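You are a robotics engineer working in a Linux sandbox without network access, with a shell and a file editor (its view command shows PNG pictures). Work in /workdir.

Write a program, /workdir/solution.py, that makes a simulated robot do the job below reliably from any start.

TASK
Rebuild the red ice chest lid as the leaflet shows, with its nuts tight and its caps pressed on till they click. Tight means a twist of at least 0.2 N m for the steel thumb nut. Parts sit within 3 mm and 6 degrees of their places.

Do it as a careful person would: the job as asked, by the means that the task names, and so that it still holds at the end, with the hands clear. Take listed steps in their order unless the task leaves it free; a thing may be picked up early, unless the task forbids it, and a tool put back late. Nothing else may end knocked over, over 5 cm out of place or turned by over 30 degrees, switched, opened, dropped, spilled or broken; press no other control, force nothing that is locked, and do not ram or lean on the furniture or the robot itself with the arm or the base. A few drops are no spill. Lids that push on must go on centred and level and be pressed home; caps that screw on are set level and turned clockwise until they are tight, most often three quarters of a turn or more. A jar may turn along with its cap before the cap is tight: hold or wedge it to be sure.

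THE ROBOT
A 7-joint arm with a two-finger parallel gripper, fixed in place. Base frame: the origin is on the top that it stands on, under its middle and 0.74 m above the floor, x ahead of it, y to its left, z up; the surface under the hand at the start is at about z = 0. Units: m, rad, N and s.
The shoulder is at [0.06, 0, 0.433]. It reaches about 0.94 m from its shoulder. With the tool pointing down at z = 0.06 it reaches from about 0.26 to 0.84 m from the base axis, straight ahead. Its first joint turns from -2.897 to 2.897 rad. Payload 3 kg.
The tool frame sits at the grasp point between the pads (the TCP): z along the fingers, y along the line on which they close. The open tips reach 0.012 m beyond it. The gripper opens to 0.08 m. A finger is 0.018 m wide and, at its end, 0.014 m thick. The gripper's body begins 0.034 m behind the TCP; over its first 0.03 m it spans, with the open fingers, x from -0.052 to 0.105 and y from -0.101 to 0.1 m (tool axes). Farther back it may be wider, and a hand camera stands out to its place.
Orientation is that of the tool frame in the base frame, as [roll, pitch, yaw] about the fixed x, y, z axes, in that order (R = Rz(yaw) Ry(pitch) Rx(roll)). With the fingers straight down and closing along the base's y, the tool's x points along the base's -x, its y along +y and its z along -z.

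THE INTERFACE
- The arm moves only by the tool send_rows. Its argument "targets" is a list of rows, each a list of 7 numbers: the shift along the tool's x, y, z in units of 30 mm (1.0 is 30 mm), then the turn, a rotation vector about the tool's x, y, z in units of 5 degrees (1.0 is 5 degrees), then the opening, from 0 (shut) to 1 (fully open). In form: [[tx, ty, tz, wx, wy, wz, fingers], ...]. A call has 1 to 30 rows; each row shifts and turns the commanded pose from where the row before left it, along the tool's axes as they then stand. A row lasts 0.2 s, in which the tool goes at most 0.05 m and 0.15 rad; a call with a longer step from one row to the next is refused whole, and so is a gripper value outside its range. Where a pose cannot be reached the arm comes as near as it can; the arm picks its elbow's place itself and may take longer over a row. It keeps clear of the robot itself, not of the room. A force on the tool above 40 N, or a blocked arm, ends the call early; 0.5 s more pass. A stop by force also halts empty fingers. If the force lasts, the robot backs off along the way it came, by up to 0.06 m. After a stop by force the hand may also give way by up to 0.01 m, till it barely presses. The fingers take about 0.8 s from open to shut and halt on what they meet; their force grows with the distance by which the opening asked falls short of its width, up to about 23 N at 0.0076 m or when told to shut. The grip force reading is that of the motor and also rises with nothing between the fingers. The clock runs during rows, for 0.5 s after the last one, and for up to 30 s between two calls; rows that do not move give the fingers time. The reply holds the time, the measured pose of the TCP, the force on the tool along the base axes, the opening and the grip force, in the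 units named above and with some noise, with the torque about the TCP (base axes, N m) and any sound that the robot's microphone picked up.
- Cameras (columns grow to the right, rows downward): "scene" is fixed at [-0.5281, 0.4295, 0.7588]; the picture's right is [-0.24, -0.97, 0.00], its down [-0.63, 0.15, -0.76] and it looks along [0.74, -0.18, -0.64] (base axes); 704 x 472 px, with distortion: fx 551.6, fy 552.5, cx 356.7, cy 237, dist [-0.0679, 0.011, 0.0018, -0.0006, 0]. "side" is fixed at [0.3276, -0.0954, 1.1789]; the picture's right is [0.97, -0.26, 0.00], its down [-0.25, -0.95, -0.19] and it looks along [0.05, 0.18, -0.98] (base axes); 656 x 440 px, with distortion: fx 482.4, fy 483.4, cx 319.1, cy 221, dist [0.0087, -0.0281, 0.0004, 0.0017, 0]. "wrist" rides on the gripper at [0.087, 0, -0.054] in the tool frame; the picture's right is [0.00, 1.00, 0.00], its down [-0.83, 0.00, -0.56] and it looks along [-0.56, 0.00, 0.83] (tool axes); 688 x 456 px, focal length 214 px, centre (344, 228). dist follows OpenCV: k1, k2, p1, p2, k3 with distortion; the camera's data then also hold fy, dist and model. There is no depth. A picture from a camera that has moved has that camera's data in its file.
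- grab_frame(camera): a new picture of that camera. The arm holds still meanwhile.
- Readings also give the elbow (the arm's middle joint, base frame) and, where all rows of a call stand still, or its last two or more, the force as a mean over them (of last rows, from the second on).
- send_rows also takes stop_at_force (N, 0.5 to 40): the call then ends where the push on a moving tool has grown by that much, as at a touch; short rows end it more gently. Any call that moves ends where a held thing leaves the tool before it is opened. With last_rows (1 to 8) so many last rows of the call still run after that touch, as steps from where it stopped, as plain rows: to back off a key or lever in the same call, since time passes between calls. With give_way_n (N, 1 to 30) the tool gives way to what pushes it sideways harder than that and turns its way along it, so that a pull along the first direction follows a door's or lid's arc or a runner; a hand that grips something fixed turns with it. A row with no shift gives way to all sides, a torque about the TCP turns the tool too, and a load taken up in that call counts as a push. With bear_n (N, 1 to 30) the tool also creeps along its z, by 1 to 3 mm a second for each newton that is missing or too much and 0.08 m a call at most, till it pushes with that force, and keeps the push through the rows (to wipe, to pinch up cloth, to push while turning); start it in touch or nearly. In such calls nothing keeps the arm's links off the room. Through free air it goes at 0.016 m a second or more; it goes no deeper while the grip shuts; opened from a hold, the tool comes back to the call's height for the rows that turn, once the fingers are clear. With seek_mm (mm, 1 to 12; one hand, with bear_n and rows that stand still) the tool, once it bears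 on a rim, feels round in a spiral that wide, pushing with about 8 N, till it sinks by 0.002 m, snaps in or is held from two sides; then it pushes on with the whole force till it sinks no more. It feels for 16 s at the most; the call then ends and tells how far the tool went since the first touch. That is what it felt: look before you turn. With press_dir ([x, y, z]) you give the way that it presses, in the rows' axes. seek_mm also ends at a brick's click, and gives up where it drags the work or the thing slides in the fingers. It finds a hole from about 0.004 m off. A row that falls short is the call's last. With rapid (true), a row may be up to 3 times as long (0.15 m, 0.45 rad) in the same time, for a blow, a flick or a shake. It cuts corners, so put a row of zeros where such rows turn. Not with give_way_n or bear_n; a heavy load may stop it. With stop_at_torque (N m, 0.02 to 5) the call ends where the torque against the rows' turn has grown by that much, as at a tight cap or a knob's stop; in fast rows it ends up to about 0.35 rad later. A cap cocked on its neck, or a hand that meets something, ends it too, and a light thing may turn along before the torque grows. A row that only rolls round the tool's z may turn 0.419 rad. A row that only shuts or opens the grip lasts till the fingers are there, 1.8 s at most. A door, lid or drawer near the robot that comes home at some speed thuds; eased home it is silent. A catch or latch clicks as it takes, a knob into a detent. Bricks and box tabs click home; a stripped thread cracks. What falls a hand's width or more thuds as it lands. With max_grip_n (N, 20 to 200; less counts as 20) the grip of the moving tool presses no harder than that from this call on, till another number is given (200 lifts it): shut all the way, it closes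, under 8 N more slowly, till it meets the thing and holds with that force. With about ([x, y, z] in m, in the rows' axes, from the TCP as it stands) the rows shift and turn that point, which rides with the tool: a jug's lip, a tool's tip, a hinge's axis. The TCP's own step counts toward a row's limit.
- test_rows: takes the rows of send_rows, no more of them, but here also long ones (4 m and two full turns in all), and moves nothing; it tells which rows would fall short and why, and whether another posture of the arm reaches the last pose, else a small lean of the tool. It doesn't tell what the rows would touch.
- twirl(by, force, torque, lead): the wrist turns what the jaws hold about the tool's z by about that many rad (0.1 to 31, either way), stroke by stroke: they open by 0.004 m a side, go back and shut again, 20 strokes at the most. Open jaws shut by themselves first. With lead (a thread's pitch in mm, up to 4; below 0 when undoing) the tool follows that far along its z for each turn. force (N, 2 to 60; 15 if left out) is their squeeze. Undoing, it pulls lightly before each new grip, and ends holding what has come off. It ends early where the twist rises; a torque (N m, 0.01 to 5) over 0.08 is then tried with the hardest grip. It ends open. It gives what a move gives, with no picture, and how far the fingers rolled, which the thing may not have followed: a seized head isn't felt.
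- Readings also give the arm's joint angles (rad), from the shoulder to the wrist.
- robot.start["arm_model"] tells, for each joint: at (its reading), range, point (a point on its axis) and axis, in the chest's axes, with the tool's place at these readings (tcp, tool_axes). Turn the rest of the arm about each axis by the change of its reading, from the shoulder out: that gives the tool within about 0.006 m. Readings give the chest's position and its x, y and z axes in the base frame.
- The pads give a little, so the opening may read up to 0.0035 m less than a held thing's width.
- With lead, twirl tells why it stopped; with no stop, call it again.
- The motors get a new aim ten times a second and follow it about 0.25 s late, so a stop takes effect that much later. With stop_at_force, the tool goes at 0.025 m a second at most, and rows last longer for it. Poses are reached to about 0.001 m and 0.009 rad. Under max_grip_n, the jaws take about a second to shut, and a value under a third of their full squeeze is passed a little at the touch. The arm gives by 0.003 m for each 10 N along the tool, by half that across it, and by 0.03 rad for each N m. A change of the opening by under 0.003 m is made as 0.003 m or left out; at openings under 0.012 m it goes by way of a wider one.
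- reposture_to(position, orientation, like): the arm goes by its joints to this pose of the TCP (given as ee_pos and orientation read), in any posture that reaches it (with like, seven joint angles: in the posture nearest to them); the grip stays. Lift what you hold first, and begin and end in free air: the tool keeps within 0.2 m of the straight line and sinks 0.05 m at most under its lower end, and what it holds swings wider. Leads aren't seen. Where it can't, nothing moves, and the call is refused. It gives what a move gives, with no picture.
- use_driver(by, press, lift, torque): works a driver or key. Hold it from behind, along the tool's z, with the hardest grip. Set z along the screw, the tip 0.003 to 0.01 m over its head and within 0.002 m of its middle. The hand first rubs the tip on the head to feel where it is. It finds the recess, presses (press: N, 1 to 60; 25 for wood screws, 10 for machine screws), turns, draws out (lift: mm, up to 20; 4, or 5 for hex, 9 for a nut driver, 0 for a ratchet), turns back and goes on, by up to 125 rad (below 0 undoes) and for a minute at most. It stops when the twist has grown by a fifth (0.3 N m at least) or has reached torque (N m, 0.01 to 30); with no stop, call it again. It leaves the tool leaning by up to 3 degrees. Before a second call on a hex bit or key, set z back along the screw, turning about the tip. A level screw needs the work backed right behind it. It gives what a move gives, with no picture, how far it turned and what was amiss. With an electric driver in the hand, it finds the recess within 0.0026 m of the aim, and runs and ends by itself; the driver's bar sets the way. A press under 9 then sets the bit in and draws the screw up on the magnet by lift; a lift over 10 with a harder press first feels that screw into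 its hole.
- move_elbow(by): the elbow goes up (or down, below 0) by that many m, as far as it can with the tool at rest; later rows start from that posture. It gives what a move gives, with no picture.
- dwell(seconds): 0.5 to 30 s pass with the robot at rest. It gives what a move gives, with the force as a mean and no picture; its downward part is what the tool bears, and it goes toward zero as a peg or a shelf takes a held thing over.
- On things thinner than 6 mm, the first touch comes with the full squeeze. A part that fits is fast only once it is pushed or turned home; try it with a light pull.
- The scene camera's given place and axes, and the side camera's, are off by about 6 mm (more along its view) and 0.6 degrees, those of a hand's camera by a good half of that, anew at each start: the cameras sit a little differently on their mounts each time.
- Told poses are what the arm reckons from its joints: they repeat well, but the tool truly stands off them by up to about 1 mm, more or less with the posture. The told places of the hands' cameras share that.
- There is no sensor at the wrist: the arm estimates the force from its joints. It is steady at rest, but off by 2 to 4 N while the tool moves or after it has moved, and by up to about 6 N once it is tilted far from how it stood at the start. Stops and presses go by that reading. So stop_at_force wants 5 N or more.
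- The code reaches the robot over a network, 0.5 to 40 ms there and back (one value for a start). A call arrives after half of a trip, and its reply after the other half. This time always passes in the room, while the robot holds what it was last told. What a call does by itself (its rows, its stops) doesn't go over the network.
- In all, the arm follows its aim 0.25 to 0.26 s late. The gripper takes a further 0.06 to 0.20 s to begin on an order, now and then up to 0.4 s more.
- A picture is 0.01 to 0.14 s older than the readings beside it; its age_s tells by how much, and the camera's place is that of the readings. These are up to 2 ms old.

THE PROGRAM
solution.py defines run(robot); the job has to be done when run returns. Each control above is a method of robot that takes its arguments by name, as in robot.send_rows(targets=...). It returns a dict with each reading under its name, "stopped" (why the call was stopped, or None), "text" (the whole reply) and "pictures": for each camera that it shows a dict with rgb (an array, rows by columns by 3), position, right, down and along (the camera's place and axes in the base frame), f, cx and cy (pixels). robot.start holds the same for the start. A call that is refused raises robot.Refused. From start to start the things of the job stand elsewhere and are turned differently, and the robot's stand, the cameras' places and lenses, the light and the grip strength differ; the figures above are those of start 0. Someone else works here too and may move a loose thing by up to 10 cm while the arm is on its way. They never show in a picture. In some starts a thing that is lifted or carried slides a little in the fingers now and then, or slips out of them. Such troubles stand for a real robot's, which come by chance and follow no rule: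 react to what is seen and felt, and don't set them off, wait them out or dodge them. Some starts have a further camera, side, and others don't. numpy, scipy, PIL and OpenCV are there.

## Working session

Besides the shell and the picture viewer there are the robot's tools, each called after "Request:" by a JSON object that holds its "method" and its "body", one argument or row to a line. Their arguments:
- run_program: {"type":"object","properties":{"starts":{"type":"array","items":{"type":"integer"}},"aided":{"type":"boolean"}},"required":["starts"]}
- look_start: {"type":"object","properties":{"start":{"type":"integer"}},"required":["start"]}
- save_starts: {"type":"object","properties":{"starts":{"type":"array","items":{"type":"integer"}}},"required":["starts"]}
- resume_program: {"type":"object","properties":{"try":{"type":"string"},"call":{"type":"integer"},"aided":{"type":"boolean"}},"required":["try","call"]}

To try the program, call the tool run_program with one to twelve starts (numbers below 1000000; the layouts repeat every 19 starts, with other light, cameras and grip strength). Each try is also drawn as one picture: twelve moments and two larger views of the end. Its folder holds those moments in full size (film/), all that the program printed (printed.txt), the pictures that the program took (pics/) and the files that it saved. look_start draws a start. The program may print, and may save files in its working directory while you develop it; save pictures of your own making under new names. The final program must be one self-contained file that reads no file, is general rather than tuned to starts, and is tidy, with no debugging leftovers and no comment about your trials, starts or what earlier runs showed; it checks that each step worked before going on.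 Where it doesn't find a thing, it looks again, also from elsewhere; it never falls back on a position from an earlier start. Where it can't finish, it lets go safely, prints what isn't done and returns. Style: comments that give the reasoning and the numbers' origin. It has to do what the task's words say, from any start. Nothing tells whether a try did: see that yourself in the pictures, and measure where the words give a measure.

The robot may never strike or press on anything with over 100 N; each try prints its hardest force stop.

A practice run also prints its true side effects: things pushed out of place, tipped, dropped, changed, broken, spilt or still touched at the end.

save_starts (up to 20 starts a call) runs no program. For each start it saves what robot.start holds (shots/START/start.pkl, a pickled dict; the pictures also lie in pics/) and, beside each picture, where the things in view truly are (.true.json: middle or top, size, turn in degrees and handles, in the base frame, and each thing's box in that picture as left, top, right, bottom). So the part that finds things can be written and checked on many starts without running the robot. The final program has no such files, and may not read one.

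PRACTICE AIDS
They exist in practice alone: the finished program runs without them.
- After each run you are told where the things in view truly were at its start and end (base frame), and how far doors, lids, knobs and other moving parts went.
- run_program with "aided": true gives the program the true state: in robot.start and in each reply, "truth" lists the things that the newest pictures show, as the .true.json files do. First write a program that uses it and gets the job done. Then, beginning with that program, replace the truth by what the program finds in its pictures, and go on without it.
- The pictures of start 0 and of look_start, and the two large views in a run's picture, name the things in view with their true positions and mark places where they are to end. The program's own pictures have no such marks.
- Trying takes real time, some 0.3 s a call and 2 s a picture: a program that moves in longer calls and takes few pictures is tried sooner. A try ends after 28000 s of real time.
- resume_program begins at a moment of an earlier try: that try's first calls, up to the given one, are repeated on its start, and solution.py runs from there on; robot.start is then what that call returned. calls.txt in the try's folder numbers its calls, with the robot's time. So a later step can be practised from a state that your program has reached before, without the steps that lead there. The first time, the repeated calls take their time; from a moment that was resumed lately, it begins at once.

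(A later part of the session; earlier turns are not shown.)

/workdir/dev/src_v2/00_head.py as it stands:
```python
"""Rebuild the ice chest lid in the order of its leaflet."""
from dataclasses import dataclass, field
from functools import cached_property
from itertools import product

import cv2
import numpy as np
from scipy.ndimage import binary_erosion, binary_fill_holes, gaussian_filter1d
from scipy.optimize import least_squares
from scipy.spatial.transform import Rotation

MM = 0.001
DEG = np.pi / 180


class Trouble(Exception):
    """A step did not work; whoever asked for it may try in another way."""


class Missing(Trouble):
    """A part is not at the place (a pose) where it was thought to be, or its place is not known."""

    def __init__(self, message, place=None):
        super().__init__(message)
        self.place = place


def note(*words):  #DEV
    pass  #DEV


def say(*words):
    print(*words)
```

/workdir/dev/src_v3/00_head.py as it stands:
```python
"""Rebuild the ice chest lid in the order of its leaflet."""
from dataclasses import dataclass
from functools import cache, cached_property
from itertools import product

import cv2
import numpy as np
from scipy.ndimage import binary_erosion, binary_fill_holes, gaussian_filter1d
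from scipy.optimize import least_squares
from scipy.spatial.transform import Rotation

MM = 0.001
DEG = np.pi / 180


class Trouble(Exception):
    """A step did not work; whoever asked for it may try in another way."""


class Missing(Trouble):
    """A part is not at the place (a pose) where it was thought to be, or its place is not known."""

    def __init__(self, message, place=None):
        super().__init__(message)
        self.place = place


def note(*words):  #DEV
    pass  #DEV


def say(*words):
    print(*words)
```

```bash
cd /workdir; ls; ls dev dev/src; wc -l dev/src/*; cat dev/src/00_head.py dev/src/10_geometry.py
```

```text
dev
pics
runs
shots
solution.py
start0
starts.txt
dev:
base0.py
build.sh
cam.py
coarse0.py
crops.py
data.py
ed.py
fit0.py
inhand.py
lg.sh
ln.sh
m1.py
m2.py
m3.py
mont.py
pp.py
show.py
sol.py
src
src_v2
src_v3
t_5.py
t_cal.py
t_carve.py
t_close.py
t_det.py
t_dims.py
t_dry.py
t_far.py
t_feas.py
t_foam.py
t_held.py
t_held2.py
t_held3.py
t_lay.py
t_leaf.py
t_leaf2.py
t_leaf3.py
t_liner.py
t_liner2.py
t_near.py
t_near2.py
t_nut.py
t_pick.py
t_shell.py
t_stray.py
tail_log.py
tail_run.py
tail_survey.py
twist.py
wallview.py
x.py
x_cap.py
x_carry.py
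x_drag.py
x_nut.py

dev/src:
00_head.py
10_geometry.py
20_robot.py
30_shapes.py
40_vision.py
45_finding.py
50_bench.py
60_hands.py
70_job.py
80_run.py
    40 dev/src/00_head.py
   110 dev/src/10_geometry.py
   408 dev/src/20_robot.py
   219 dev/src/30_shapes.py
   261 dev/src/40_vision.py
   149 dev/src/45_finding.py
   435 dev/src/50_bench.py
   517 dev/src/60_hands.py
   508 dev/src/70_job.py
    31 dev/src/80_run.py
  2678 total
"""Rebuild the ice chest lid in the order of its leaflet."""
from contextlib import suppress
from dataclasses import dataclass
from functools import cache, cached_property
from itertools import product

import cv2
import numpy as np
from scipy.ndimage import binary_erosion, binary_fill_holes, gaussian_filter1d
from scipy.optimize import least_squares
from scipy.spatial.transform import Rotation

MM = 0.001
DEG = np.pi / 180


class Trouble(Exception):
    """A step did not work; whoever asked for it may try in another way."""


class Missing(Trouble):
    """A part is not at the place (a pose) where it was thought to be."""

    def __init__(self, message, place):
        super().__init__(message)
        self.place = place


class Blocked(Missing):
    """The hand has no way to get at a part."""


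def note(*words):  #DEV
    pass  #DEV


def say(*words):
    print(*words)


# ---------------------------------------------------------------------------
# Geometry. Poses are 4 x 4 matrices, in the base frame unless named otherwise.
# ---------------------------------------------------------------------------

def shift(x=0.0, y=0.0, z=0.0):
    pose = np.eye(4)
    pose[:3, 3] = x, y, z
    return pose


def turn(x=0.0, y=0.0, z=0.0):
    """The turn with this rotation vector."""
    pose = np.eye(4)
    pose[:3, :3] = cv2.Rodrigues(np.array([x, y, z], float))[0]
    return pose


def level(x, y, yaw, z=0.0):
    return shift(x, y, z) @ turn(z=yaw)


def nudge(six):
    """A small change of pose from three shifts and a rotation vector."""
    return shift(*six[:3]) @ turn(*six[3:6])


def inverse(pose):
    return np.linalg.inv(pose)


def carry(pose, points):
    """Points (n x 3) as one pose or a stack of poses places them."""
    return np.asarray(points, float) @ np.swapaxes(pose[..., :3, :3], -1, -2) + pose[..., None, :3, 3]


def heading(pose):
    return np.arctan2(pose[1, 0], pose[0, 0])


def wrap(angle, period=2 * np.pi):
    return (angle + period / 2) % period - period / 2


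def apart(a, b):
    """Distance between two poses as seen from above."""
    return np.linalg.norm(a[:2, 3] - b[:2, 3])


def differ(a, b):
    """How far two poses differ; a turn counts by the way that it makes 0.1 m from its axis."""
    change = inverse(a) @ b
    return np.linalg.norm(change[:3, 3]) + 0.1 * Rotation.from_matrix(change[:3, :3]).magnitude()


def unit(vectors):
    return vectors / (np.linalg.norm(vectors, axis=-1, keepdims=True) + 1e-12)


def lattice(*axes):
    return np.array(list(product(*axes)), float)


class Box:
    """A block from corner `low` to corner `high` in a frame, grown on all sides by `pad`."""

    def __init__(self, low, high, frame=np.eye(4), pad=0.0):
        low, high = np.array(low, float), np.array(high, float)
        self.frame = frame @ shift(*(low + high) / 2)
        self.half, self.pad = (high - low) / 2, pad

    def local(self, points):
        return (points - self.frame[:3, 3]) @ self.frame[:3, :3]

    def corners(self):
        return carry(self.frame, lattice((-1, 1), (-1, 1), (-1, 1)) * (self.half + self.pad))

    def distance(self, points):
        x, y, z = np.moveaxis(np.abs(self.local(points)) - self.half, -1, 0)
        outside = np.sqrt(np.maximum(x, 0) ** 2 + np.maximum(y, 0) ** 2 + np.maximum(z, 0) ** 2)
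        return outside + np.minimum(np.maximum(np.maximum(x, y), z), 0) - self.pad

    def hides(self, eye, points):
        """Whether the block lies between the eye and each point."""
        start = self.local(eye)
        way = self.local(points) - start
        way = np.where(np.abs(way) < 1e-9, 1e-9, way)
        half = self.half + self.pad
        a, b = (-half - start) / way, (half - start) / way
        enter, leave = np.minimum(a, b).max(-1), np.maximum(a, b).min(-1)
        return (enter < leave) & (leave > 0) & (enter < 1)


def clearance(boxes, centres, radii, far=0.025):
    """The least gap, up to `far`, between the boxes and each set of spheres (centres: sets x spheres x 3).

    To save time the spheres are bunched by the dozen, and bunches that lie far off are skipped.
    """
    bunches = np.minimum(np.arange(-(-len(radii) // 12) * 12), len(radii) - 1).reshape(-1, 12)
    centres = centres[..., bunches, :]
    radii, middles = np.broadcast_to(radii[bunches], centres.shape[:-1]), centres.mean(-2)
    spans = (np.linalg.norm(centres - middles[..., None, :], axis=-1) + radii).max(-1)
    gaps = np.full(spans.shape, far)
    if gaps.size:
        heart = middles.reshape(-1, 3).mean(0)
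        extent = (np.linalg.norm(middles - heart, axis=-1) + spans).max()
        for box in [box for box in boxes if box.distance(heart) < extent + far]:
            near = box.distance(middles) - spans < gaps
            gaps[near] = np.minimum(gaps[near], (box.distance(centres[near]) - radii[near]).min(-1))
    return gaps.min(-1)
```

```bash
cd /workdir; cat dev/src/20_robot.py
```

```text
# ---------------------------------------------------------------------------
# The robot: its shape, its kinematics and its moves.
# ---------------------------------------------------------------------------

DOWN = turn(x=np.pi)   # fingers straight down, the hand camera on the frame's +x side
TIP = 12 * MM          # the fingertips reach this far beyond the TCP
FINGER = 9 * MM        # half a finger's width
WIDE = 80 * MM         # the full opening
AXIS = np.array([0.06, 0.0])  # where the first joint's axis stands

# The robot's own stand, measured in the fixed cameras' pictures: the plate that overhangs the
# table, the foot under it, the arm's base with its column, and the pole on the plate's corner.
PLATE = Box((-0.2, -0.13, 0.073), (0.15, 0.21, 0.1), pad=3 * MM)
STAND = [PLATE,
         Box((0, 0, -0.1), (0, 0, -0.03), pad=0.115),
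         Box((-0.04, -0.02, 0.14), (0.05, 0.02, 0.17), pad=0.07),
         Box((0.06, 0, 0.17), (0.06, 0, 0.44), pad=0.075),
         Box((-0.17, 0.165, 0.1), (-0.17, 0.165, 1.5), pad=0.04)]
TABLE = Box((-2, -2, -1), (2, 2, 0))


def spheres(xs, ys, zs, radius):
    return np.array([(*centre, radius) for centre in product(xs, ys, zs)])


# The hand without its fingers as spheres (x, y, z, radius) in the tool frame: the task's figures,
# refined from side views of the hand, with 2 to 3 mm to spare.
HAND = np.vstack([
    spheres((-0.013, 0.013), np.linspace(-0.094, 0.094, 13), (-0.042,), 0.011),
    spheres((0,), np.linspace(-0.082, 0.082, 9), (-0.06, -0.088), 0.028),
    spheres((-0.044,), (-0.009, 0.009), (-0.048, -0.068), 0.012),     # box on the hand's back
    spheres((0.092,), (0,), (-0.061,), 0.021),                        # camera
    spheres((0.04, 0.06), (0,), (-0.08,), 0.016),                     # its bracket
    spheres((-0.015, 0.015), (-0.068,), (-0.127,), 0.026),            # guiding grip
    spheres((0,), (0,), (-0.13, -0.17, -0.21, -0.25), 0.049)])        # wrist
NOTHING = np.empty((0, 4))
OUT_OF_REACH = "out of reach"


def hand_spheres(opening):
    """The hand with its fingers, which step 13 mm outward between pad and root."""
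    y = opening / 2 + np.array([3, 11]) * MM
    sides = np.r_[y, -y]
    return np.vstack([HAND,
                      spheres((-6 * MM, 6 * MM), sides, (9 * MM, 2 * MM, -5 * MM), 3 * MM),
                      spheres((0,), np.array([-1, 1]) * (opening / 2 + 0.014), (-0.014,), 0.009),
                      spheres((0,), np.array([-1, 1]) * (opening / 2 + 0.019), (-0.027,), 0.011)])


class Kinematics:
    """The arm as robot.start["arm_model"] gives it. All methods take stacks of postures."""

    def __init__(self, start):
        model, chest = start["arm_model"], np.array(start["chest position"])
        self.home = np.array(model["at"])
        self.low, self.high = np.array(model["range"]).T
        self.points = np.array(model["point"]) + chest
        self.axes = unit(np.array(model["axis"]))
        self.tool = shift(*(np.array(model["tcp"]) + chest))
        self.tool[:3, :3] = Rotation.from_matrix(np.array(model["tool_axes"]).T).as_matrix()
        self.cross = [np.cross(np.eye(3), axis) for axis in self.axes]

    def forward(self, q):
        """Tool poses, and a point on each joint's axis with that axis."""
        pose = np.tile(np.eye(4), (len(q), 1, 1))
        points, axes = np.empty((2, len(q), 7, 3))
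        for j, k in enumerate(self.cross):
            axes[:, j] = pose[:, :3, :3] @ self.axes[j]
            points[:, j] = pose[:, :3, :3] @ self.points[j] + pose[:, :3, 3]
            angle = (q[:, j] - self.home[j])[:, None, None]
            pose[:, :3, :3] = pose[:, :3, :3] @ (np.eye(3) + np.sin(angle) * k + (1 - np.cos(angle)) * (k @ k))
            pose[:, :3, 3] = points[:, j] - pose[:, :3, :3] @ self.points[j]
        return pose @ self.tool, points, axes

    def solve(self, goals, q, rounds=40, margin=0.04):
        """Damped least squares from postures q, kept `margin` rad off the joints' ends."""
        low, high = self.low + margin, self.high - margin
        q = np.clip(q, low, high)
        for _ in range(rounds):
            pose, points, axes = self.forward(q)
            twist = Rotation.from_matrix(goals[:, :3, :3] @ pose[:, :3, :3].swapaxes(1, 2)).as_rotvec()
            error = np.hstack([goals[:, :3, 3] - pose[:, :3, 3], 0.3 * twist])
            jacobian = np.concatenate([np.cross(axes, pose[:, None, :3, 3] - points), 0.3 * axes], -1)
            if np.abs(error).max() < 0.05 * MM:
                break
            for _ in range(2):  # the second pass leaves out the joints that push against their ends
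                square = jacobian.swapaxes(1, 2) @ jacobian + 2e-4 * np.eye(6)
                step = (jacobian @ np.linalg.solve(square, error[..., None]))[..., 0]
                stuck = ((q <= low) & (step < 0)) | ((q >= high) & (step > 0))
                jacobian = jacobian * ~stuck[..., None]
            step /= np.maximum(1, np.abs(step).max(1, keepdims=True) / 0.4)
            q = np.clip(q + step, low, high)
        return q, np.abs(error).max(1) < 0.5 * MM

    def seeds(self, goal):
        """Starting postures for a pose: the elbow up, then swung to either side."""
        azimuth = np.arctan2(goal[1, 3] - AXIS[1], goal[0, 3] - AXIS[0])
        roll = wrap(azimuth - np.arctan2(goal[1, 1], goal[0, 1]) + np.pi / 2 + 0.8) - 0.8
        rows = []
        for swing, wrist in ((0, 0), (0.5, -0.9), (-0.5, 0.9), (0.9, -1.6), (-0.9, 1.6), (0, 1.4), (0, -1.4)):
            rows.append([azimuth - swing, 0.6, swing, 2.4, wrist, 0.5, wrap(roll - 0.7 * wrist + 0.8) - 0.8])
        return np.array(rows)

    def links(self, q):
        """Tool poses, and the arm from elbow to wrist as spheres (centres, radii)."""
        pose, points, axes = self.forward(q)
        elbow, wrist, flange = points[:, 3], points[:, 5], points[:, 6]
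        along, bulge = axes[:, 4], axes[:, 5]
        centres = [wrist, (wrist + flange) / 2, wrist + 0.075 * bulge, wrist + 0.07 * bulge - 0.09 * along,
                   wrist + 0.035 * bulge - 0.18 * along, wrist - 0.27 * along, elbow]
        return pose, np.stack(centres, 1), np.array([0.06, 0.05, 0.058, 0.05, 0.055, 0.065, 0.1])


@dataclass(eq=False)
class Way:
    """Tool poses that rows will join, from free air to the work, and the posture at the first."""
    cost: float
    poses: np.ndarray
    posture: np.ndarray
    choice: int = 0   # which of several ends it leads to


class Arm:
    """Plans and makes moves. `obstacles()` gives the boxes that the arm is to keep off."""

    def __init__(self, robot, obstacles):
        self.robot, self.obstacles = robot, obstacles
        self.kinematics = Kinematics(robot.start)
        self.reading = robot.start
        self.aim = self.pose      # the commanded pose, from which the next row starts
        self.fingers = WIDE       # the commanded opening
        self.load = NOTHING       # spheres round what is held, in the tool frame
        self.vain = []            # poses that the arm failed to get to
        self.snaps = 0            # how many the microphone has picked up

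    @property
    def pose(self):
        pose = shift(*self.reading["ee_pos"])
        pose[:3, :3] = Rotation.from_euler("xyz", self.reading["orientation"]).as_matrix()
        return pose

    @property
    def joints(self):
        return np.array(self.reading["joint angles"])

    @property
    def opening(self):
        return self.reading["opening"]

    def told(self, words):
        return words in self.reading["text"]

    @property
    def dropped(self):
        return self.told("left the tool")

    def call(self, control, **arguments):
        try:
            self.reading = getattr(self.robot, control)(**arguments)
        except self.robot.Refused as refusal:
            raise Trouble(f"{control} was refused: {refusal}") from None
        self.snaps += self.told("snap")
        return self.reading["stopped"]

    # -- planning --

    def hand_gap(self, poses, opening, boxes, load=NOTHING, table=True):
        shape = np.vstack([hand_spheres(opening), load])
        return clearance(boxes + STAND + [TABLE] * table, carry(poses, shape[:, :3]), shape[:, 3])

    def gap(self, q, opening, boxes, load=NOTHING):
        """The least gap between the whole arm, in each posture, and everything else."""
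        poses, centres, radii = self.kinematics.links(q)
        return np.minimum(self.hand_gap(poses, opening, boxes, load), clearance(boxes + STAND + [TABLE], centres, radii))

    def postures(self, ways, opening, boxes, load=NOTHING):
        """For each way (poses that rows will join), the best posture at its first pose and its cost.

        The cost is infinite where the arm cannot follow the way clear of the boxes.
        """
        ways = np.array(ways)
        best, cost = np.zeros((len(ways), 7)), np.full(len(ways), np.inf)
        free = np.flatnonzero((self.hand_gap(ways, opening, boxes, load) > 0).all(1))
        if len(free):
            seeds = np.array([self.kinematics.seeds(ways[i, -1]) for i in free])
            owner, q = np.repeat(free, seeds.shape[1]), seeds.reshape(-1, 7)
            # Solve the last pose first, as it is the tightest, and walk back from there.
            room = np.full(len(q), np.inf)
            for k in reversed(range(ways.shape[1])):
                if len(q):
                    last = k == ways.shape[1] - 1
                    new, good = self.kinematics.solve(ways[owner, k], q, 40 if last else 12)
                    good &= last | (np.abs(new - q).max(1) < 1.2)
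                    good[good] = self.gap(new[good], opening, boxes, load) > 0
                    room = np.minimum(room, np.minimum(new - self.kinematics.low, self.kinematics.high - new).min(1))
                    owner, q, room = owner[good], new[good], room[good]
            # An upright elbow and a straight wrist, well off the joints' ends, track rows best.
            # The robot refuses many postures with the elbow far out or the wrist turned over.
            swing, wrist = np.abs(q[:, 2]), np.abs(q[:, 4])
            price = (0.3 * swing + 0.3 * wrist + 4 * np.maximum(0, 0.2 - room) + 0.05 * np.abs(q - self.joints).sum(1)
                     + 3 * np.maximum(0, swing - 0.9) + 2 * ((wrist > 1.7) & (q[:, 5] < -0.12)))
            for i, posture, amount in zip(owner, q, price):
                if amount < cost[i]:
                    best[i], cost[i] = posture, amount
        for pose in self.vain:
            cost[free] += [3 * any(differ(pose, ways[i, k]) < 0.02 for k in (0, -1)) for i in free]
        return best, cost

    def way_in(self, ends, opening, boxes, load, height, prices=0.0):
        """The cheapest way down to one of the tool poses `ends` from `height` above it, or None.

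        It leads straight down if it can. Under the stand's plate it has a level leg from the side,
        on which a long load may also have to swing round.
        """
        ends = np.array(ends)
        costs = self.postures(ends[:, None], opening, boxes)[1] + prices
        usable = [k for k in np.argsort(costs) if np.isfinite(costs[k])]
        legs = [(far, (0,)) for far in (0, 0.04, 0.08, 0.13, 0.2)]
        if np.ptp(load[:, :3], axis=0).max() > 0.2:
            legs += [(far, (-70, -35, 35, 70)) for far in (0.02, 0.06)]
        for far, swings in legs if usable else ():
            # The leg's heights clear the table, the cleats, small parts, the foam or the studs.
            moves = [(far * np.cos(angle), far * np.sin(angle), low * MM, swing * DEG) for angle, low, swing in
                     product(np.arange(0, 360, 30) * DEG, (5, 14, 22, 35, 46), swings)] if far else [(0, 0, height, 0)]
            options = list(product(usable[:3] if far else usable, moves))
            corners = np.array([((x, y, height, swing), (x, y, low, swing), (0, 0, low, 0), (0, 0, 0, 0))
                                for _, (x, y, low, swing) in options])
            steps = np.linspace(corners[:, :-1], corners[:, 1:], 6, endpoint=False, axis=2).reshape(-1, 18, 4)
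            poses = np.repeat(ends[[k for k, _ in options], None], 19, 1)
            poses[:, :18, :3, 3] += steps[..., :3]
            spins = Rotation.from_rotvec(steps.reshape(-1, 4)[:, 3:] * (0, 0, 1)).as_matrix().reshape(-1, 18, 3, 3)
            poses[:, :18, :3, :3] = spins @ poses[:, :18, :3, :3]
            gaps = self.hand_gap(poses[:, 0], opening, boxes, load) - 6 * MM
            for up in (0.025, 0.05):   # its upper end must not lie under the plate
                gaps[gaps > 0] *= self.hand_gap(shift(z=up) @ poses[gaps > 0, 0], opening, [], load) > 2 * MM
            for k in (12, 6, 9, 3, 11, 10, 8, 7, 5, 4) if far else ():
                gaps[gaps > 0] = np.minimum(gaps[gaps > 0], self.hand_gap(poses[gaps > 0, k], opening, boxes, load))
            free = gaps > 0
            free[free] = self.hand_gap(poses[free, 13:], opening, [], load, table=False).min(1, initial=1) > 0
            order = sorted(np.flatnonzero(free), key=lambda i: -gaps[i])[:30]
            if order:
                postures, totals = self.postures(poses[order][:, (0, 6, 12, 15, 18)], opening, boxes)
                totals += 4 * far + 100 * np.maximum(0, 4 * MM - gaps[order])
                totals += np.broadcast_to(prices, len(ends))[[options[i][0] for i in order]]
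                best = totals.argmin()
                if np.isfinite(totals[best]):
                    corners = (0, 6, 12, 18) if far else (0, 18)
                    return Way(totals[best], poses[order[best], corners], postures[best], options[order[best]][0])
        return None

    def rolling_room(self, q, opening, boxes):
        """How far the last joint can turn back and forth from a posture, in steps of 10 degrees."""
        room = []
        for way in (-1, 1):
            turned = q + way * np.arange(1, 31)[:, None] * np.eye(7)[6] * 10 * DEG
            free = (turned[:, 6] > self.kinematics.low[6] + 0.05) & (turned[:, 6] < self.kinematics.high[6] - 0.05)
            free &= self.hand_gap(self.kinematics.forward(turned)[0], opening, boxes) > 0
            room.append(int(np.argmin(np.append(free, False))))
        return room

    def route(self, goal, margin):
        """Postures that lead to the goal posture by straight joint moves, `margin` off everything; or None."""
        boxes, start = self.obstacles(), self.joints
        ends = np.array([start, goal])
        slack = self.gap(ends, self.opening, boxes, self.load) - 2 * MM

        def free(a, b):
            """The margin shrinks near an end that is itself closer to something."""
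            q = np.linspace(a, b, 3 + int(np.abs(b - a).max() / 0.03))
            poses = self.kinematics.forward(q)[0]
            away = np.abs(q[:, None] - ends).max(-1)
            needed = np.minimum(margin, (slack + 0.02 * away).min(1))
            sinks = min(poses[0, 2, 3], poses[-1, 2, 3]) - poses[:, 2, 3].min()
            return sinks < 0.04 and all((self.gap(q[k::4], self.opening, boxes, self.load) >= needed[k::4]).all()
                                        for k in (2, 0, 1, 3) if k < len(q))

        if free(start, goal):
            return [goal]
        # Otherwise go by postures above and beside the two ends, the nearest that will do.
        moves = [(0, 0, up) for up in (0.03, 0.07, 0.12, 0.2, 0.3)]
        moves += [(far * np.cos(angle), far * np.sin(angle), up) for far, up, angle in
                  product((0.08, 0.18), (0.02, 0.07, 0.18), np.arange(0, 360, 60) * DEG)]
        moves.sort(key=lambda move: np.hypot(*move[:2]) + move[2])

        def onward(path):
            pose = self.kinematics.forward(path[-1][None])[0][0]
            found, good = self.kinematics.solve(np.array([shift(*move) @ pose for move in moves]),
                                                np.tile(path[-1], (len(moves), 1)), 20)
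            good &= self.gap(found, self.opening, boxes, self.load) > margin
            return [path + [stop] for stop in found[good] if free(path[-1], stop)]

        sides = [[[end]] + onward([end]) for end in ends]
        for side in sides:   # out of a narrow place it takes two moves
            if 1 < len(side) < 8:
                side += onward(side[-1]) + onward(side[len(side) // 2])
        for i, j in sorted(product(*map(range, map(len, sides))), key=sum)[1:400]:
            if free(sides[0][i][-1], sides[1][j][-1]):
                return sides[0][i][1:] + sides[1][j][::-1]
        # Last, by an upright posture 0.45 m out and 0.4 m up, where the hand can turn freely.
        for share in (0.5, 0.0, 1.0):
            middle = start + (goal - start) * share
            middle = np.array([middle[0] + middle[2], -0.25, 0, 2.4, 0, 1.0, middle[6] + 0.7 * middle[4]])
            middle = np.clip(middle, self.kinematics.low + 0.1, self.kinematics.high - 0.1)
            out, back = (next((path for path in side if free(path[-1], middle)), None) for side in sides)
            if out and back:
                return out[1:] + [middle] + back[::-1]
        return None

    # -- moving --

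    def reposture(self, goal, q):
        stopped = self.call("reposture_to", position=goal[:3, 3].tolist(), like=q.tolist(),
                            orientation=Rotation.from_matrix(goal[:3, :3]).as_euler("xyz").tolist())
        self.aim = self.pose if stopped else goal
        return stopped

    def leg(self, goal, q):
        """One straight joint move.

        reposture_to swings the tool at up to 0.4 m/s, which is too brisk with a part in the hand, and
        it is refused close to the robot's stand. Rows then trace the same arc, at 0.1 m/s with a load.
        """
        if not len(self.load):
            with suppress(Trouble):
                return self.reposture(goal, q)
        arc = np.linspace(self.joints, q, 2 + int(np.abs(q - self.joints).max() / 0.2))[1:-1]
        stopped = self.move(*self.kinematics.forward(arc)[0], goal, step=0.02 if len(self.load) else 0.04)
        if stopped:
            return self.reposture(goal, q) if stopped == OUT_OF_REACH else stopped
        # Rows leave the elbow to the robot. Small steps bring it to its place and keep the tool still.
        with suppress(Trouble):
            for like in np.linspace(self.joints, q, 1 + int(np.abs(q - self.joints).max() / 0.25))[1:]:
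                stopped = stopped or self.reposture(goal, like)
        return stopped

    def travel(self, pose, posture):
        """Go to a pose in free air."""
        try:
            steps, last = [], self.joints
            if not (stops := self.route(posture, 15 * MM) or self.route(posture, 6 * MM)):
                raise Trouble("there is no free way for the arm")
            for stop in stops:
                # Short legs keep the tool near the straight line, as reposture_to demands.
                legs = 1 + int(np.abs(stop - last)[:4].max() / 1.1)
                steps += list(np.linspace(last, stop, legs + 1)[1:])
                last = stop
            for q, goal in zip(steps, [*self.kinematics.forward(np.array(steps))[0][:-1], pose]):
                if stopped := self.leg(goal, q):
                    raise Trouble(f"the arm was stopped on its way: {stopped}")
        except Trouble:
            if not self.dropped:
                self.vain.append(pose)
            raise

    def row(self, start, goal):
        change = inverse(start) @ goal
        twist = Rotation.from_matrix(change[:3, :3]).as_rotvec()
        return [*(change[:3, 3] / 0.03).tolist(), *(twist / (5 * DEG)).tolist(), self.fingers / WIDE]

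    def send(self, poses, **options):
        """Send one row for each pose; gives the reason if the tool did not get to the last."""
        for first in range(0, len(poses), 30):
            some = poses[first:first + 30]
            stopped = self.call("send_rows", targets=list(map(self.row, [self.aim] + some, some)), **options)
            if self.told("row's line"):   # after a touch, the commanded pose is as far along as the tool got
                way = unit(some[-1][:3, 3] - self.aim[:3, 3])
                self.aim = shift(*way * (way @ (self.pose[:3, 3] - self.aim[:3, 3]))) @ self.aim
            elif stopped or self.told(OUT_OF_REACH):
                self.aim = self.pose
                stopped = stopped or (OUT_OF_REACH if differ(self.pose, some[-1]) > 2 * MM else None)
            else:
                self.aim = some[-1]
            if stopped:
                return stopped
        return None

    def move(self, *goals, step=0.025, **options):
        """Go straight through the poses, `step` m and 0.12 rad a row at most."""
        poses = []
        for start, goal in zip((self.aim,) + goals, goals):
            way = goal[:3, 3] - start[:3, 3]
            twist = Rotation.from_matrix(start[:3, :3].T @ goal[:3, :3]).as_rotvec()
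            count = 1 + int(max(np.linalg.norm(way) / step, np.linalg.norm(twist) / 0.12))
            poses += [shift(*way * share) @ start @ turn(*twist * share) for share in np.arange(1, count + 1) / count]
        return self.send(poses, **options)

    def rolling(self, start, angle):
        """Poses that roll the tool about its z; rows that do nothing else may turn 0.419 rad each."""
        count = 1 + int(abs(angle) / 0.4)
        return [start @ turn(z=angle * k / count) for k in range(1, count + 1)]

    def roll(self, angle, sink=0.0, **options):
        """Go `sink` along the fingers, then roll."""
        start = self.aim @ shift(z=sink)
        return self.send([start] * bool(sink) + self.rolling(start, angle), **options)

    def can_roll(self, angle):
        poses = self.rolling(self.aim, angle)
        rows = list(map(self.row, [self.aim] + poses, poses))
        return "every row is in reach" in self.robot.test_rows(targets=rows)["text"]

    def set_fingers(self, opening, **options):
        self.fingers = float(np.clip(opening, 0, WIDE))
        for _ in range(2):   # a stop by force halts the fingers, but makes the hand give way
            if not self.call("send_rows", targets=[[0] * 6 + [self.fingers / WIDE]], **options):
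                break
            self.aim = self.pose
```

```bash
cd /workdir; cat dev/src/30_shapes.py
```

```text
# ---------------------------------------------------------------------------
# The things of the job. Sizes are measured in the hand camera's pictures.
# ---------------------------------------------------------------------------

def oblong(left, right, near, far):
    return np.array([(left, near), (right, near), (right, far), (left, far)], float)


def centred(width, length, x=0.0):
    return oblong(x - width / 2, x + width / 2, -length / 2, length / 2)


def circle(radius, x=0.0, y=0.0, sides=24):
    """A polygon whose sides touch the circle."""
    angles = np.arange(sides) * 2 * np.pi / sides
    return np.c_[np.cos(angles), np.sin(angles)] * radius / np.cos(np.pi / sides) + (x, y)


def along_outline(outline, z, spacing, corner=0.0):
    """Rows of (point, tangent, outward normal) along a counter-clockwise outline, and their sides."""
    rows, sides = [], []
    for side, (a, b) in enumerate(zip(outline, np.roll(outline, -1, 0))):
        length, (tx, ty) = np.linalg.norm(b - a) - 2 * corner, unit(b - a)
        count = max(1, round(length / spacing))
        for place in corner + (np.arange(count) + 0.5) / count * length:
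            rows.append([(a[0] + tx * place, a[1] + ty * place, z), (tx, ty, 0), (ty, -tx, 0)])
            sides.append(side)
    return np.array(rows), np.array(sides)


class Solid:
    """A convex outline drawn out from z = low to z = high in a frame."""

    def __init__(self, outline, low, high, frame=np.eye(4), spacing=2 * MM):
        count, up = len(outline), np.array([0, 0, 1.0])
        way = unit(np.roll(outline, -1, 0) - outline)
        normals = np.vstack([np.c_[way[:, 1], -way[:, 0], np.zeros(count)], -up, up])
        offsets = np.r_[(normals[:count, :2] * outline).sum(1), -low, high]
        rows, faces, creases = [], [], []
        for z, lid in ((low, count), (high, count + 1)):
            rim, sides = along_outline(outline, z, spacing)
            rows += list(rim)
            faces += [(side, lid) for side in sides]
            creases += [True] * len(rim)
        # Upright edges count only where they bound the picture: a drum has no others.
        steps = max(1, round((high - low) / spacing))
        for side, z in product(range(count), low + (np.arange(steps) + 0.5) / steps * (high - low)):
            before = (side - 1) % count
            rows.append([(*outline[side], z), up, unit(normals[side] + normals[before])])
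            faces.append((before, side))
            creases.append(False)
        self.rows, self.faces, self.creases = np.array(rows) @ frame[:3, :3].T, np.array(faces), np.array(creases)
        self.rows[:, 0] += frame[:3, 3]
        self.normals = normals @ frame[:3, :3].T
        self.offsets = offsets + self.normals @ frame[:3, 3]
        self.corners = carry(frame, [(*corner, z) for corner in outline for z in (low, high)])

    def box(self, pose=np.eye(4), pad=0.0):
        return Box(self.corners.min(0), self.corners.max(0), pose, pad)

    def edges(self, eye):
        facing = (self.normals @ eye > self.offsets)[self.faces].sum(1)
        return self.rows[(facing == 1) | ((facing == 2) & self.creases)]

    def covers(self, eye, points):
        """Whether each point lies in this solid, or behind it as seen from the eye."""
        inside = self.offsets + 0.1 * MM - points @ self.normals.T
        rate = (eye - points) @ self.normals.T
        reach = inside / np.where(np.abs(rate) < 1e-12, 1e-12, rate)
        return np.where(rate < 0, reach, 0).max(1).clip(0) < np.where(rate >= 0, reach, 1).min(1)


class Cushion(Solid):
    """A block whose edges are rounded off. Only its outline in a picture is sharp."""

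    def __init__(self, width, length, height, rounding=3.6 * MM):
        super().__init__(centred(width, length), 0, height, spacing=3 * MM)
        self.rounding = rounding
        inner = np.array([width, length, height]) / 2 - rounding
        off_corners = (np.abs((self.rows[:, 0] - (0, 0, height / 2)) * self.rows[:, 1]) < inner).all(1)
        self.rows, self.faces = self.rows[off_corners], self.faces[off_corners]
        self.rows[:, 2] = self.normals[self.faces].sum(1)
        self.rows[:, 0] -= rounding * self.rows[:, 2]

    def edges(self, eye):
        inner_faces = self.normals @ eye > self.offsets - self.rounding
        rows = self.rows[inner_faces[self.faces].sum(1) == 1]
        outward = unit(np.cross(rows[:, 1], rows[:, 0] - eye))
        rows[:, 2] = outward * np.sign((outward * rows[:, 2]).sum(1, keepdims=True))
        rows[:, 0] += self.rounding * rows[:, 2]
        return rows


class Shape:
    """Solids, and marks such as holes on their faces. The origin is on the underside."""

    def __init__(self, solids, marks=()):
        self.solids = solids
        self.marks = np.concatenate([np.empty((0, 3, 3)), *marks])
        self.corners = np.vstack([solid.corners for solid in solids])
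        self.middle = (self.corners.min(0) + self.corners.max(0)) / 2
        self.radius, self.height = np.linalg.norm(self.corners[:, :2], axis=1).max(), self.corners[:, 2].max()

    def edges(self, eye):
        """Rows of (point, tangent, outward normal) for all that shows from the eye."""
        rows = []
        for own, shown in [(None, self.marks)] + [(solid, solid.edges(eye)) for solid in self.solids]:
            for solid in self.solids:
                if solid is not own:
                    shown = shown[~solid.covers(eye, shown[:, 0])]
            rows.append(shown)
        return np.concatenate(rows)

    @cached_property
    def spheres(self):
        """Rows of (x, y, z, radius) that line the underside and each solid's edges, 16 mm apart at most."""
        rows = []
        for box in (solid.box() for solid in self.solids):
            inner = np.maximum(box.half - 3.5 * MM, 0)
            centres = lattice(*[np.linspace(-half, half, 1 + int(np.ceil(half / 0.008))) for half in inner])
            on_edge, centres = (np.abs(centres) == inner).sum(1) > 1, carry(box.frame, centres)
            rows += [(*centre, 4 * MM) for centre in centres[on_edge | (centres[:, 2] < 5 * MM)]]
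        return np.array(sorted(rows, key=lambda row: (row[0] // 0.04, row[1])))


def holes(length, *circles):
    """Both mouths of holes (radius, x, y) that run up from the underside, just off the faces."""
    return [along_outline(circle(*(np.array(hole) * MM), sides=12), z * MM, 1)[0]
            for hole, z in product(circles, (-0.2, length + 0.2))]


def block(left, right, near, far, low, high, spacing=2):
    return Solid(oblong(left, right, near, far) * MM, low * MM, high * MM, spacing=spacing * MM)


def drum(radius, low, high, frame=np.eye(4)):
    return Solid(circle(radius * MM), low * MM, high * MM, frame)


# The shell's frame: on the table under its middle, x along it and y toward its hinge side.
DECK = 26 * MM
POCKET_FLOOR = 8 * MM
STUD_TOP = 43 * MM
POCKETS = [(-88.5 * MM, 92 * MM), (-29.5 * MM, 66 * MM), (29.5 * MM, 66 * MM), (88.5 * MM, 92 * MM)]  # x, length
POCKET_WIDTH = 43 * MM
STUDS = np.array([(-85, 77), (85, 77), (0, -77)]) * MM
POSTS = lattice((-129, 129), (-32, 32)) * MM
RIM = along_outline(centred(292 * MM, 192 * MM), DECK, 6 * MM, corner=15 * MM)[0]
POCKET_RIMS = [along_outline(centred(POCKET_WIDTH, length, x), DECK, 6 * MM, corner=4 * MM)[0] * [[1], [1], [-1]]
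               for x, length in POCKETS]
SHELL_SIZE = np.array([148 * MM, 98 * MM, DECK])

KNUCKLE = shift(0, 25 * MM, 6 * MM) @ turn(y=np.pi / 2)
MOUNTING_HOLES = holes(8, (3.85, 0, 0), (2.9, -18, 0), (2.9, 18, 0))
SHAPES = {
    "long foam": Shape([Cushion(41.4 * MM, 90.4 * MM, 30.5 * MM)]),
    "short foam": Shape([Cushion(41.4 * MM, 64.4 * MM, 30.5 * MM)]),
    "hinge": Shape([block(-25, 25, -13, 20, 0, 8), drum(6, -25, -11.5, KNUCKLE), drum(6, 11.5, 25, KNUCKLE)],
                   MOUNTING_HOLES),
    "latch": Shape([block(-26, 26, -24, 13, 0, 8), block(-12.5, 12.5, -29, -24, 0, 10),
                    block(-12.5, 12.5, -35, -24, 10, 15)], MOUNTING_HOLES),
    "nut": Shape([drum(12.1, 8, 18), drum(8, 0, 8)], holes(18, (3.2, 0, 0))),
    "liner": Shape([block(-141, 141, -47, 47, 0, 4, 6), block(-115.5, 115.5, -52.7, 52.7, 0, 14.6, 6),
                    block(-35, 35, -8.7, 8.7, 14.6, 31, 4)], holes(4, *[(3.8, *post / MM) for post in POSTS])),
    "cap": Shape([drum(8.75, 0, 17)]),
    # For carrying: the bare shell, built round its two middle pockets, and the finished lid.
    "shell": Shape([block(-148, 148, 33, 98, 0, 26), block(-148, 148, -98, -33, 0, 26), block(-8, 8, -33, 33, 0, 26),
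                    block(-148, -51, -33, 33, 0, 26), block(51, 148, -33, 33, 0, 26)]
                   + [block(x - 3, x + 3, y - 3, y + 3, 26, 43) for x, y in np.vstack([STUDS, POSTS]) / MM]),
    "lid": Shape([block(-148, 148, -98, 98, 0, 26), block(-141, 141, -53, 53, 26, 41), block(-35, 35, -8.7, 8.7, 41, 57),
                  block(-110, 110, 64, 108, 26, 38), block(-26, 26, -112, -64, 26, 41)]
                 + [block(x - 12, x + 12, y - 12, y + 12, 34, 52) for x, y in STUDS / MM]
                 + [block(x - 9, x + 9, y - 9, y + 9, 30, 47) for x, y in POSTS / MM]),
}
WHOLE = ("shell", "lid")
NEEDED = {"long foam": 2, "short foam": 2, "hinge": 2, "latch": 1, "nut": 3, "liner": 1, "cap": 4}
# Kinds that may be taken for each other from afar, the large ones first.
RIVALS = (("liner",), ("long foam", "short foam"), ("hinge", "latch"), ("nut", "cap"))
# The turn after which a part looks the same.
PERIOD = {"long foam": np.pi, "short foam": np.pi, "hinge": 2 * np.pi, "latch": 2 * np.pi, "liner": np.pi,
          "nut": 0, "cap": 0, "shell": 2 * np.pi, "lid": 2 * np.pi}
# The heights at which a part shows its footprint. Steel sides mirror the wood: only tops count.
LEVELS = {"long foam": (0.003, 0.029), "short foam": (0.003, 0.029), "hinge": (0.002, 0.008), "latch": (0.008,),
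          "liner": (0.001, 0.014), "nut": (0.018,), "cap": (0.004, 0.017)}


@dataclass(eq=False)
class Part:
    kind: str
    pose: np.ndarray
    merit: float = 0.0   # how well it matched its pattern from afar; 1 once it was checked from close by

    @property
    def shape(self):
        return SHAPES[self.kind]

    @property
    def middle(self):
        return carry(self.pose, [self.shape.middle])[0]

    @property
    def awry(self):
        """Whether it lies otherwise than flat on the table."""
        return self.kind not in WHOLE and (self.pose[2, 2] < 0.999 or self.pose[2, 3] > 1 * MM)

    @property
    def spheres(self):
        return np.c_[carry(self.pose, self.shape.spheres[:, :3]), self.shape.spheres[:, 3]]

    def box(self, pad=0.0):
        return Box(self.shape.corners.min(0), self.shape.corners.max(0), self.pose, pad)

    def boxes(self, pad=0.0):
        return [solid.box(self.pose, pad) for solid in self.shape.solids]

    def within(self, frame):
        """The same part, given that its pose is one in this frame."""
        return Part(self.kind, frame @ self.pose, self.merit)
```

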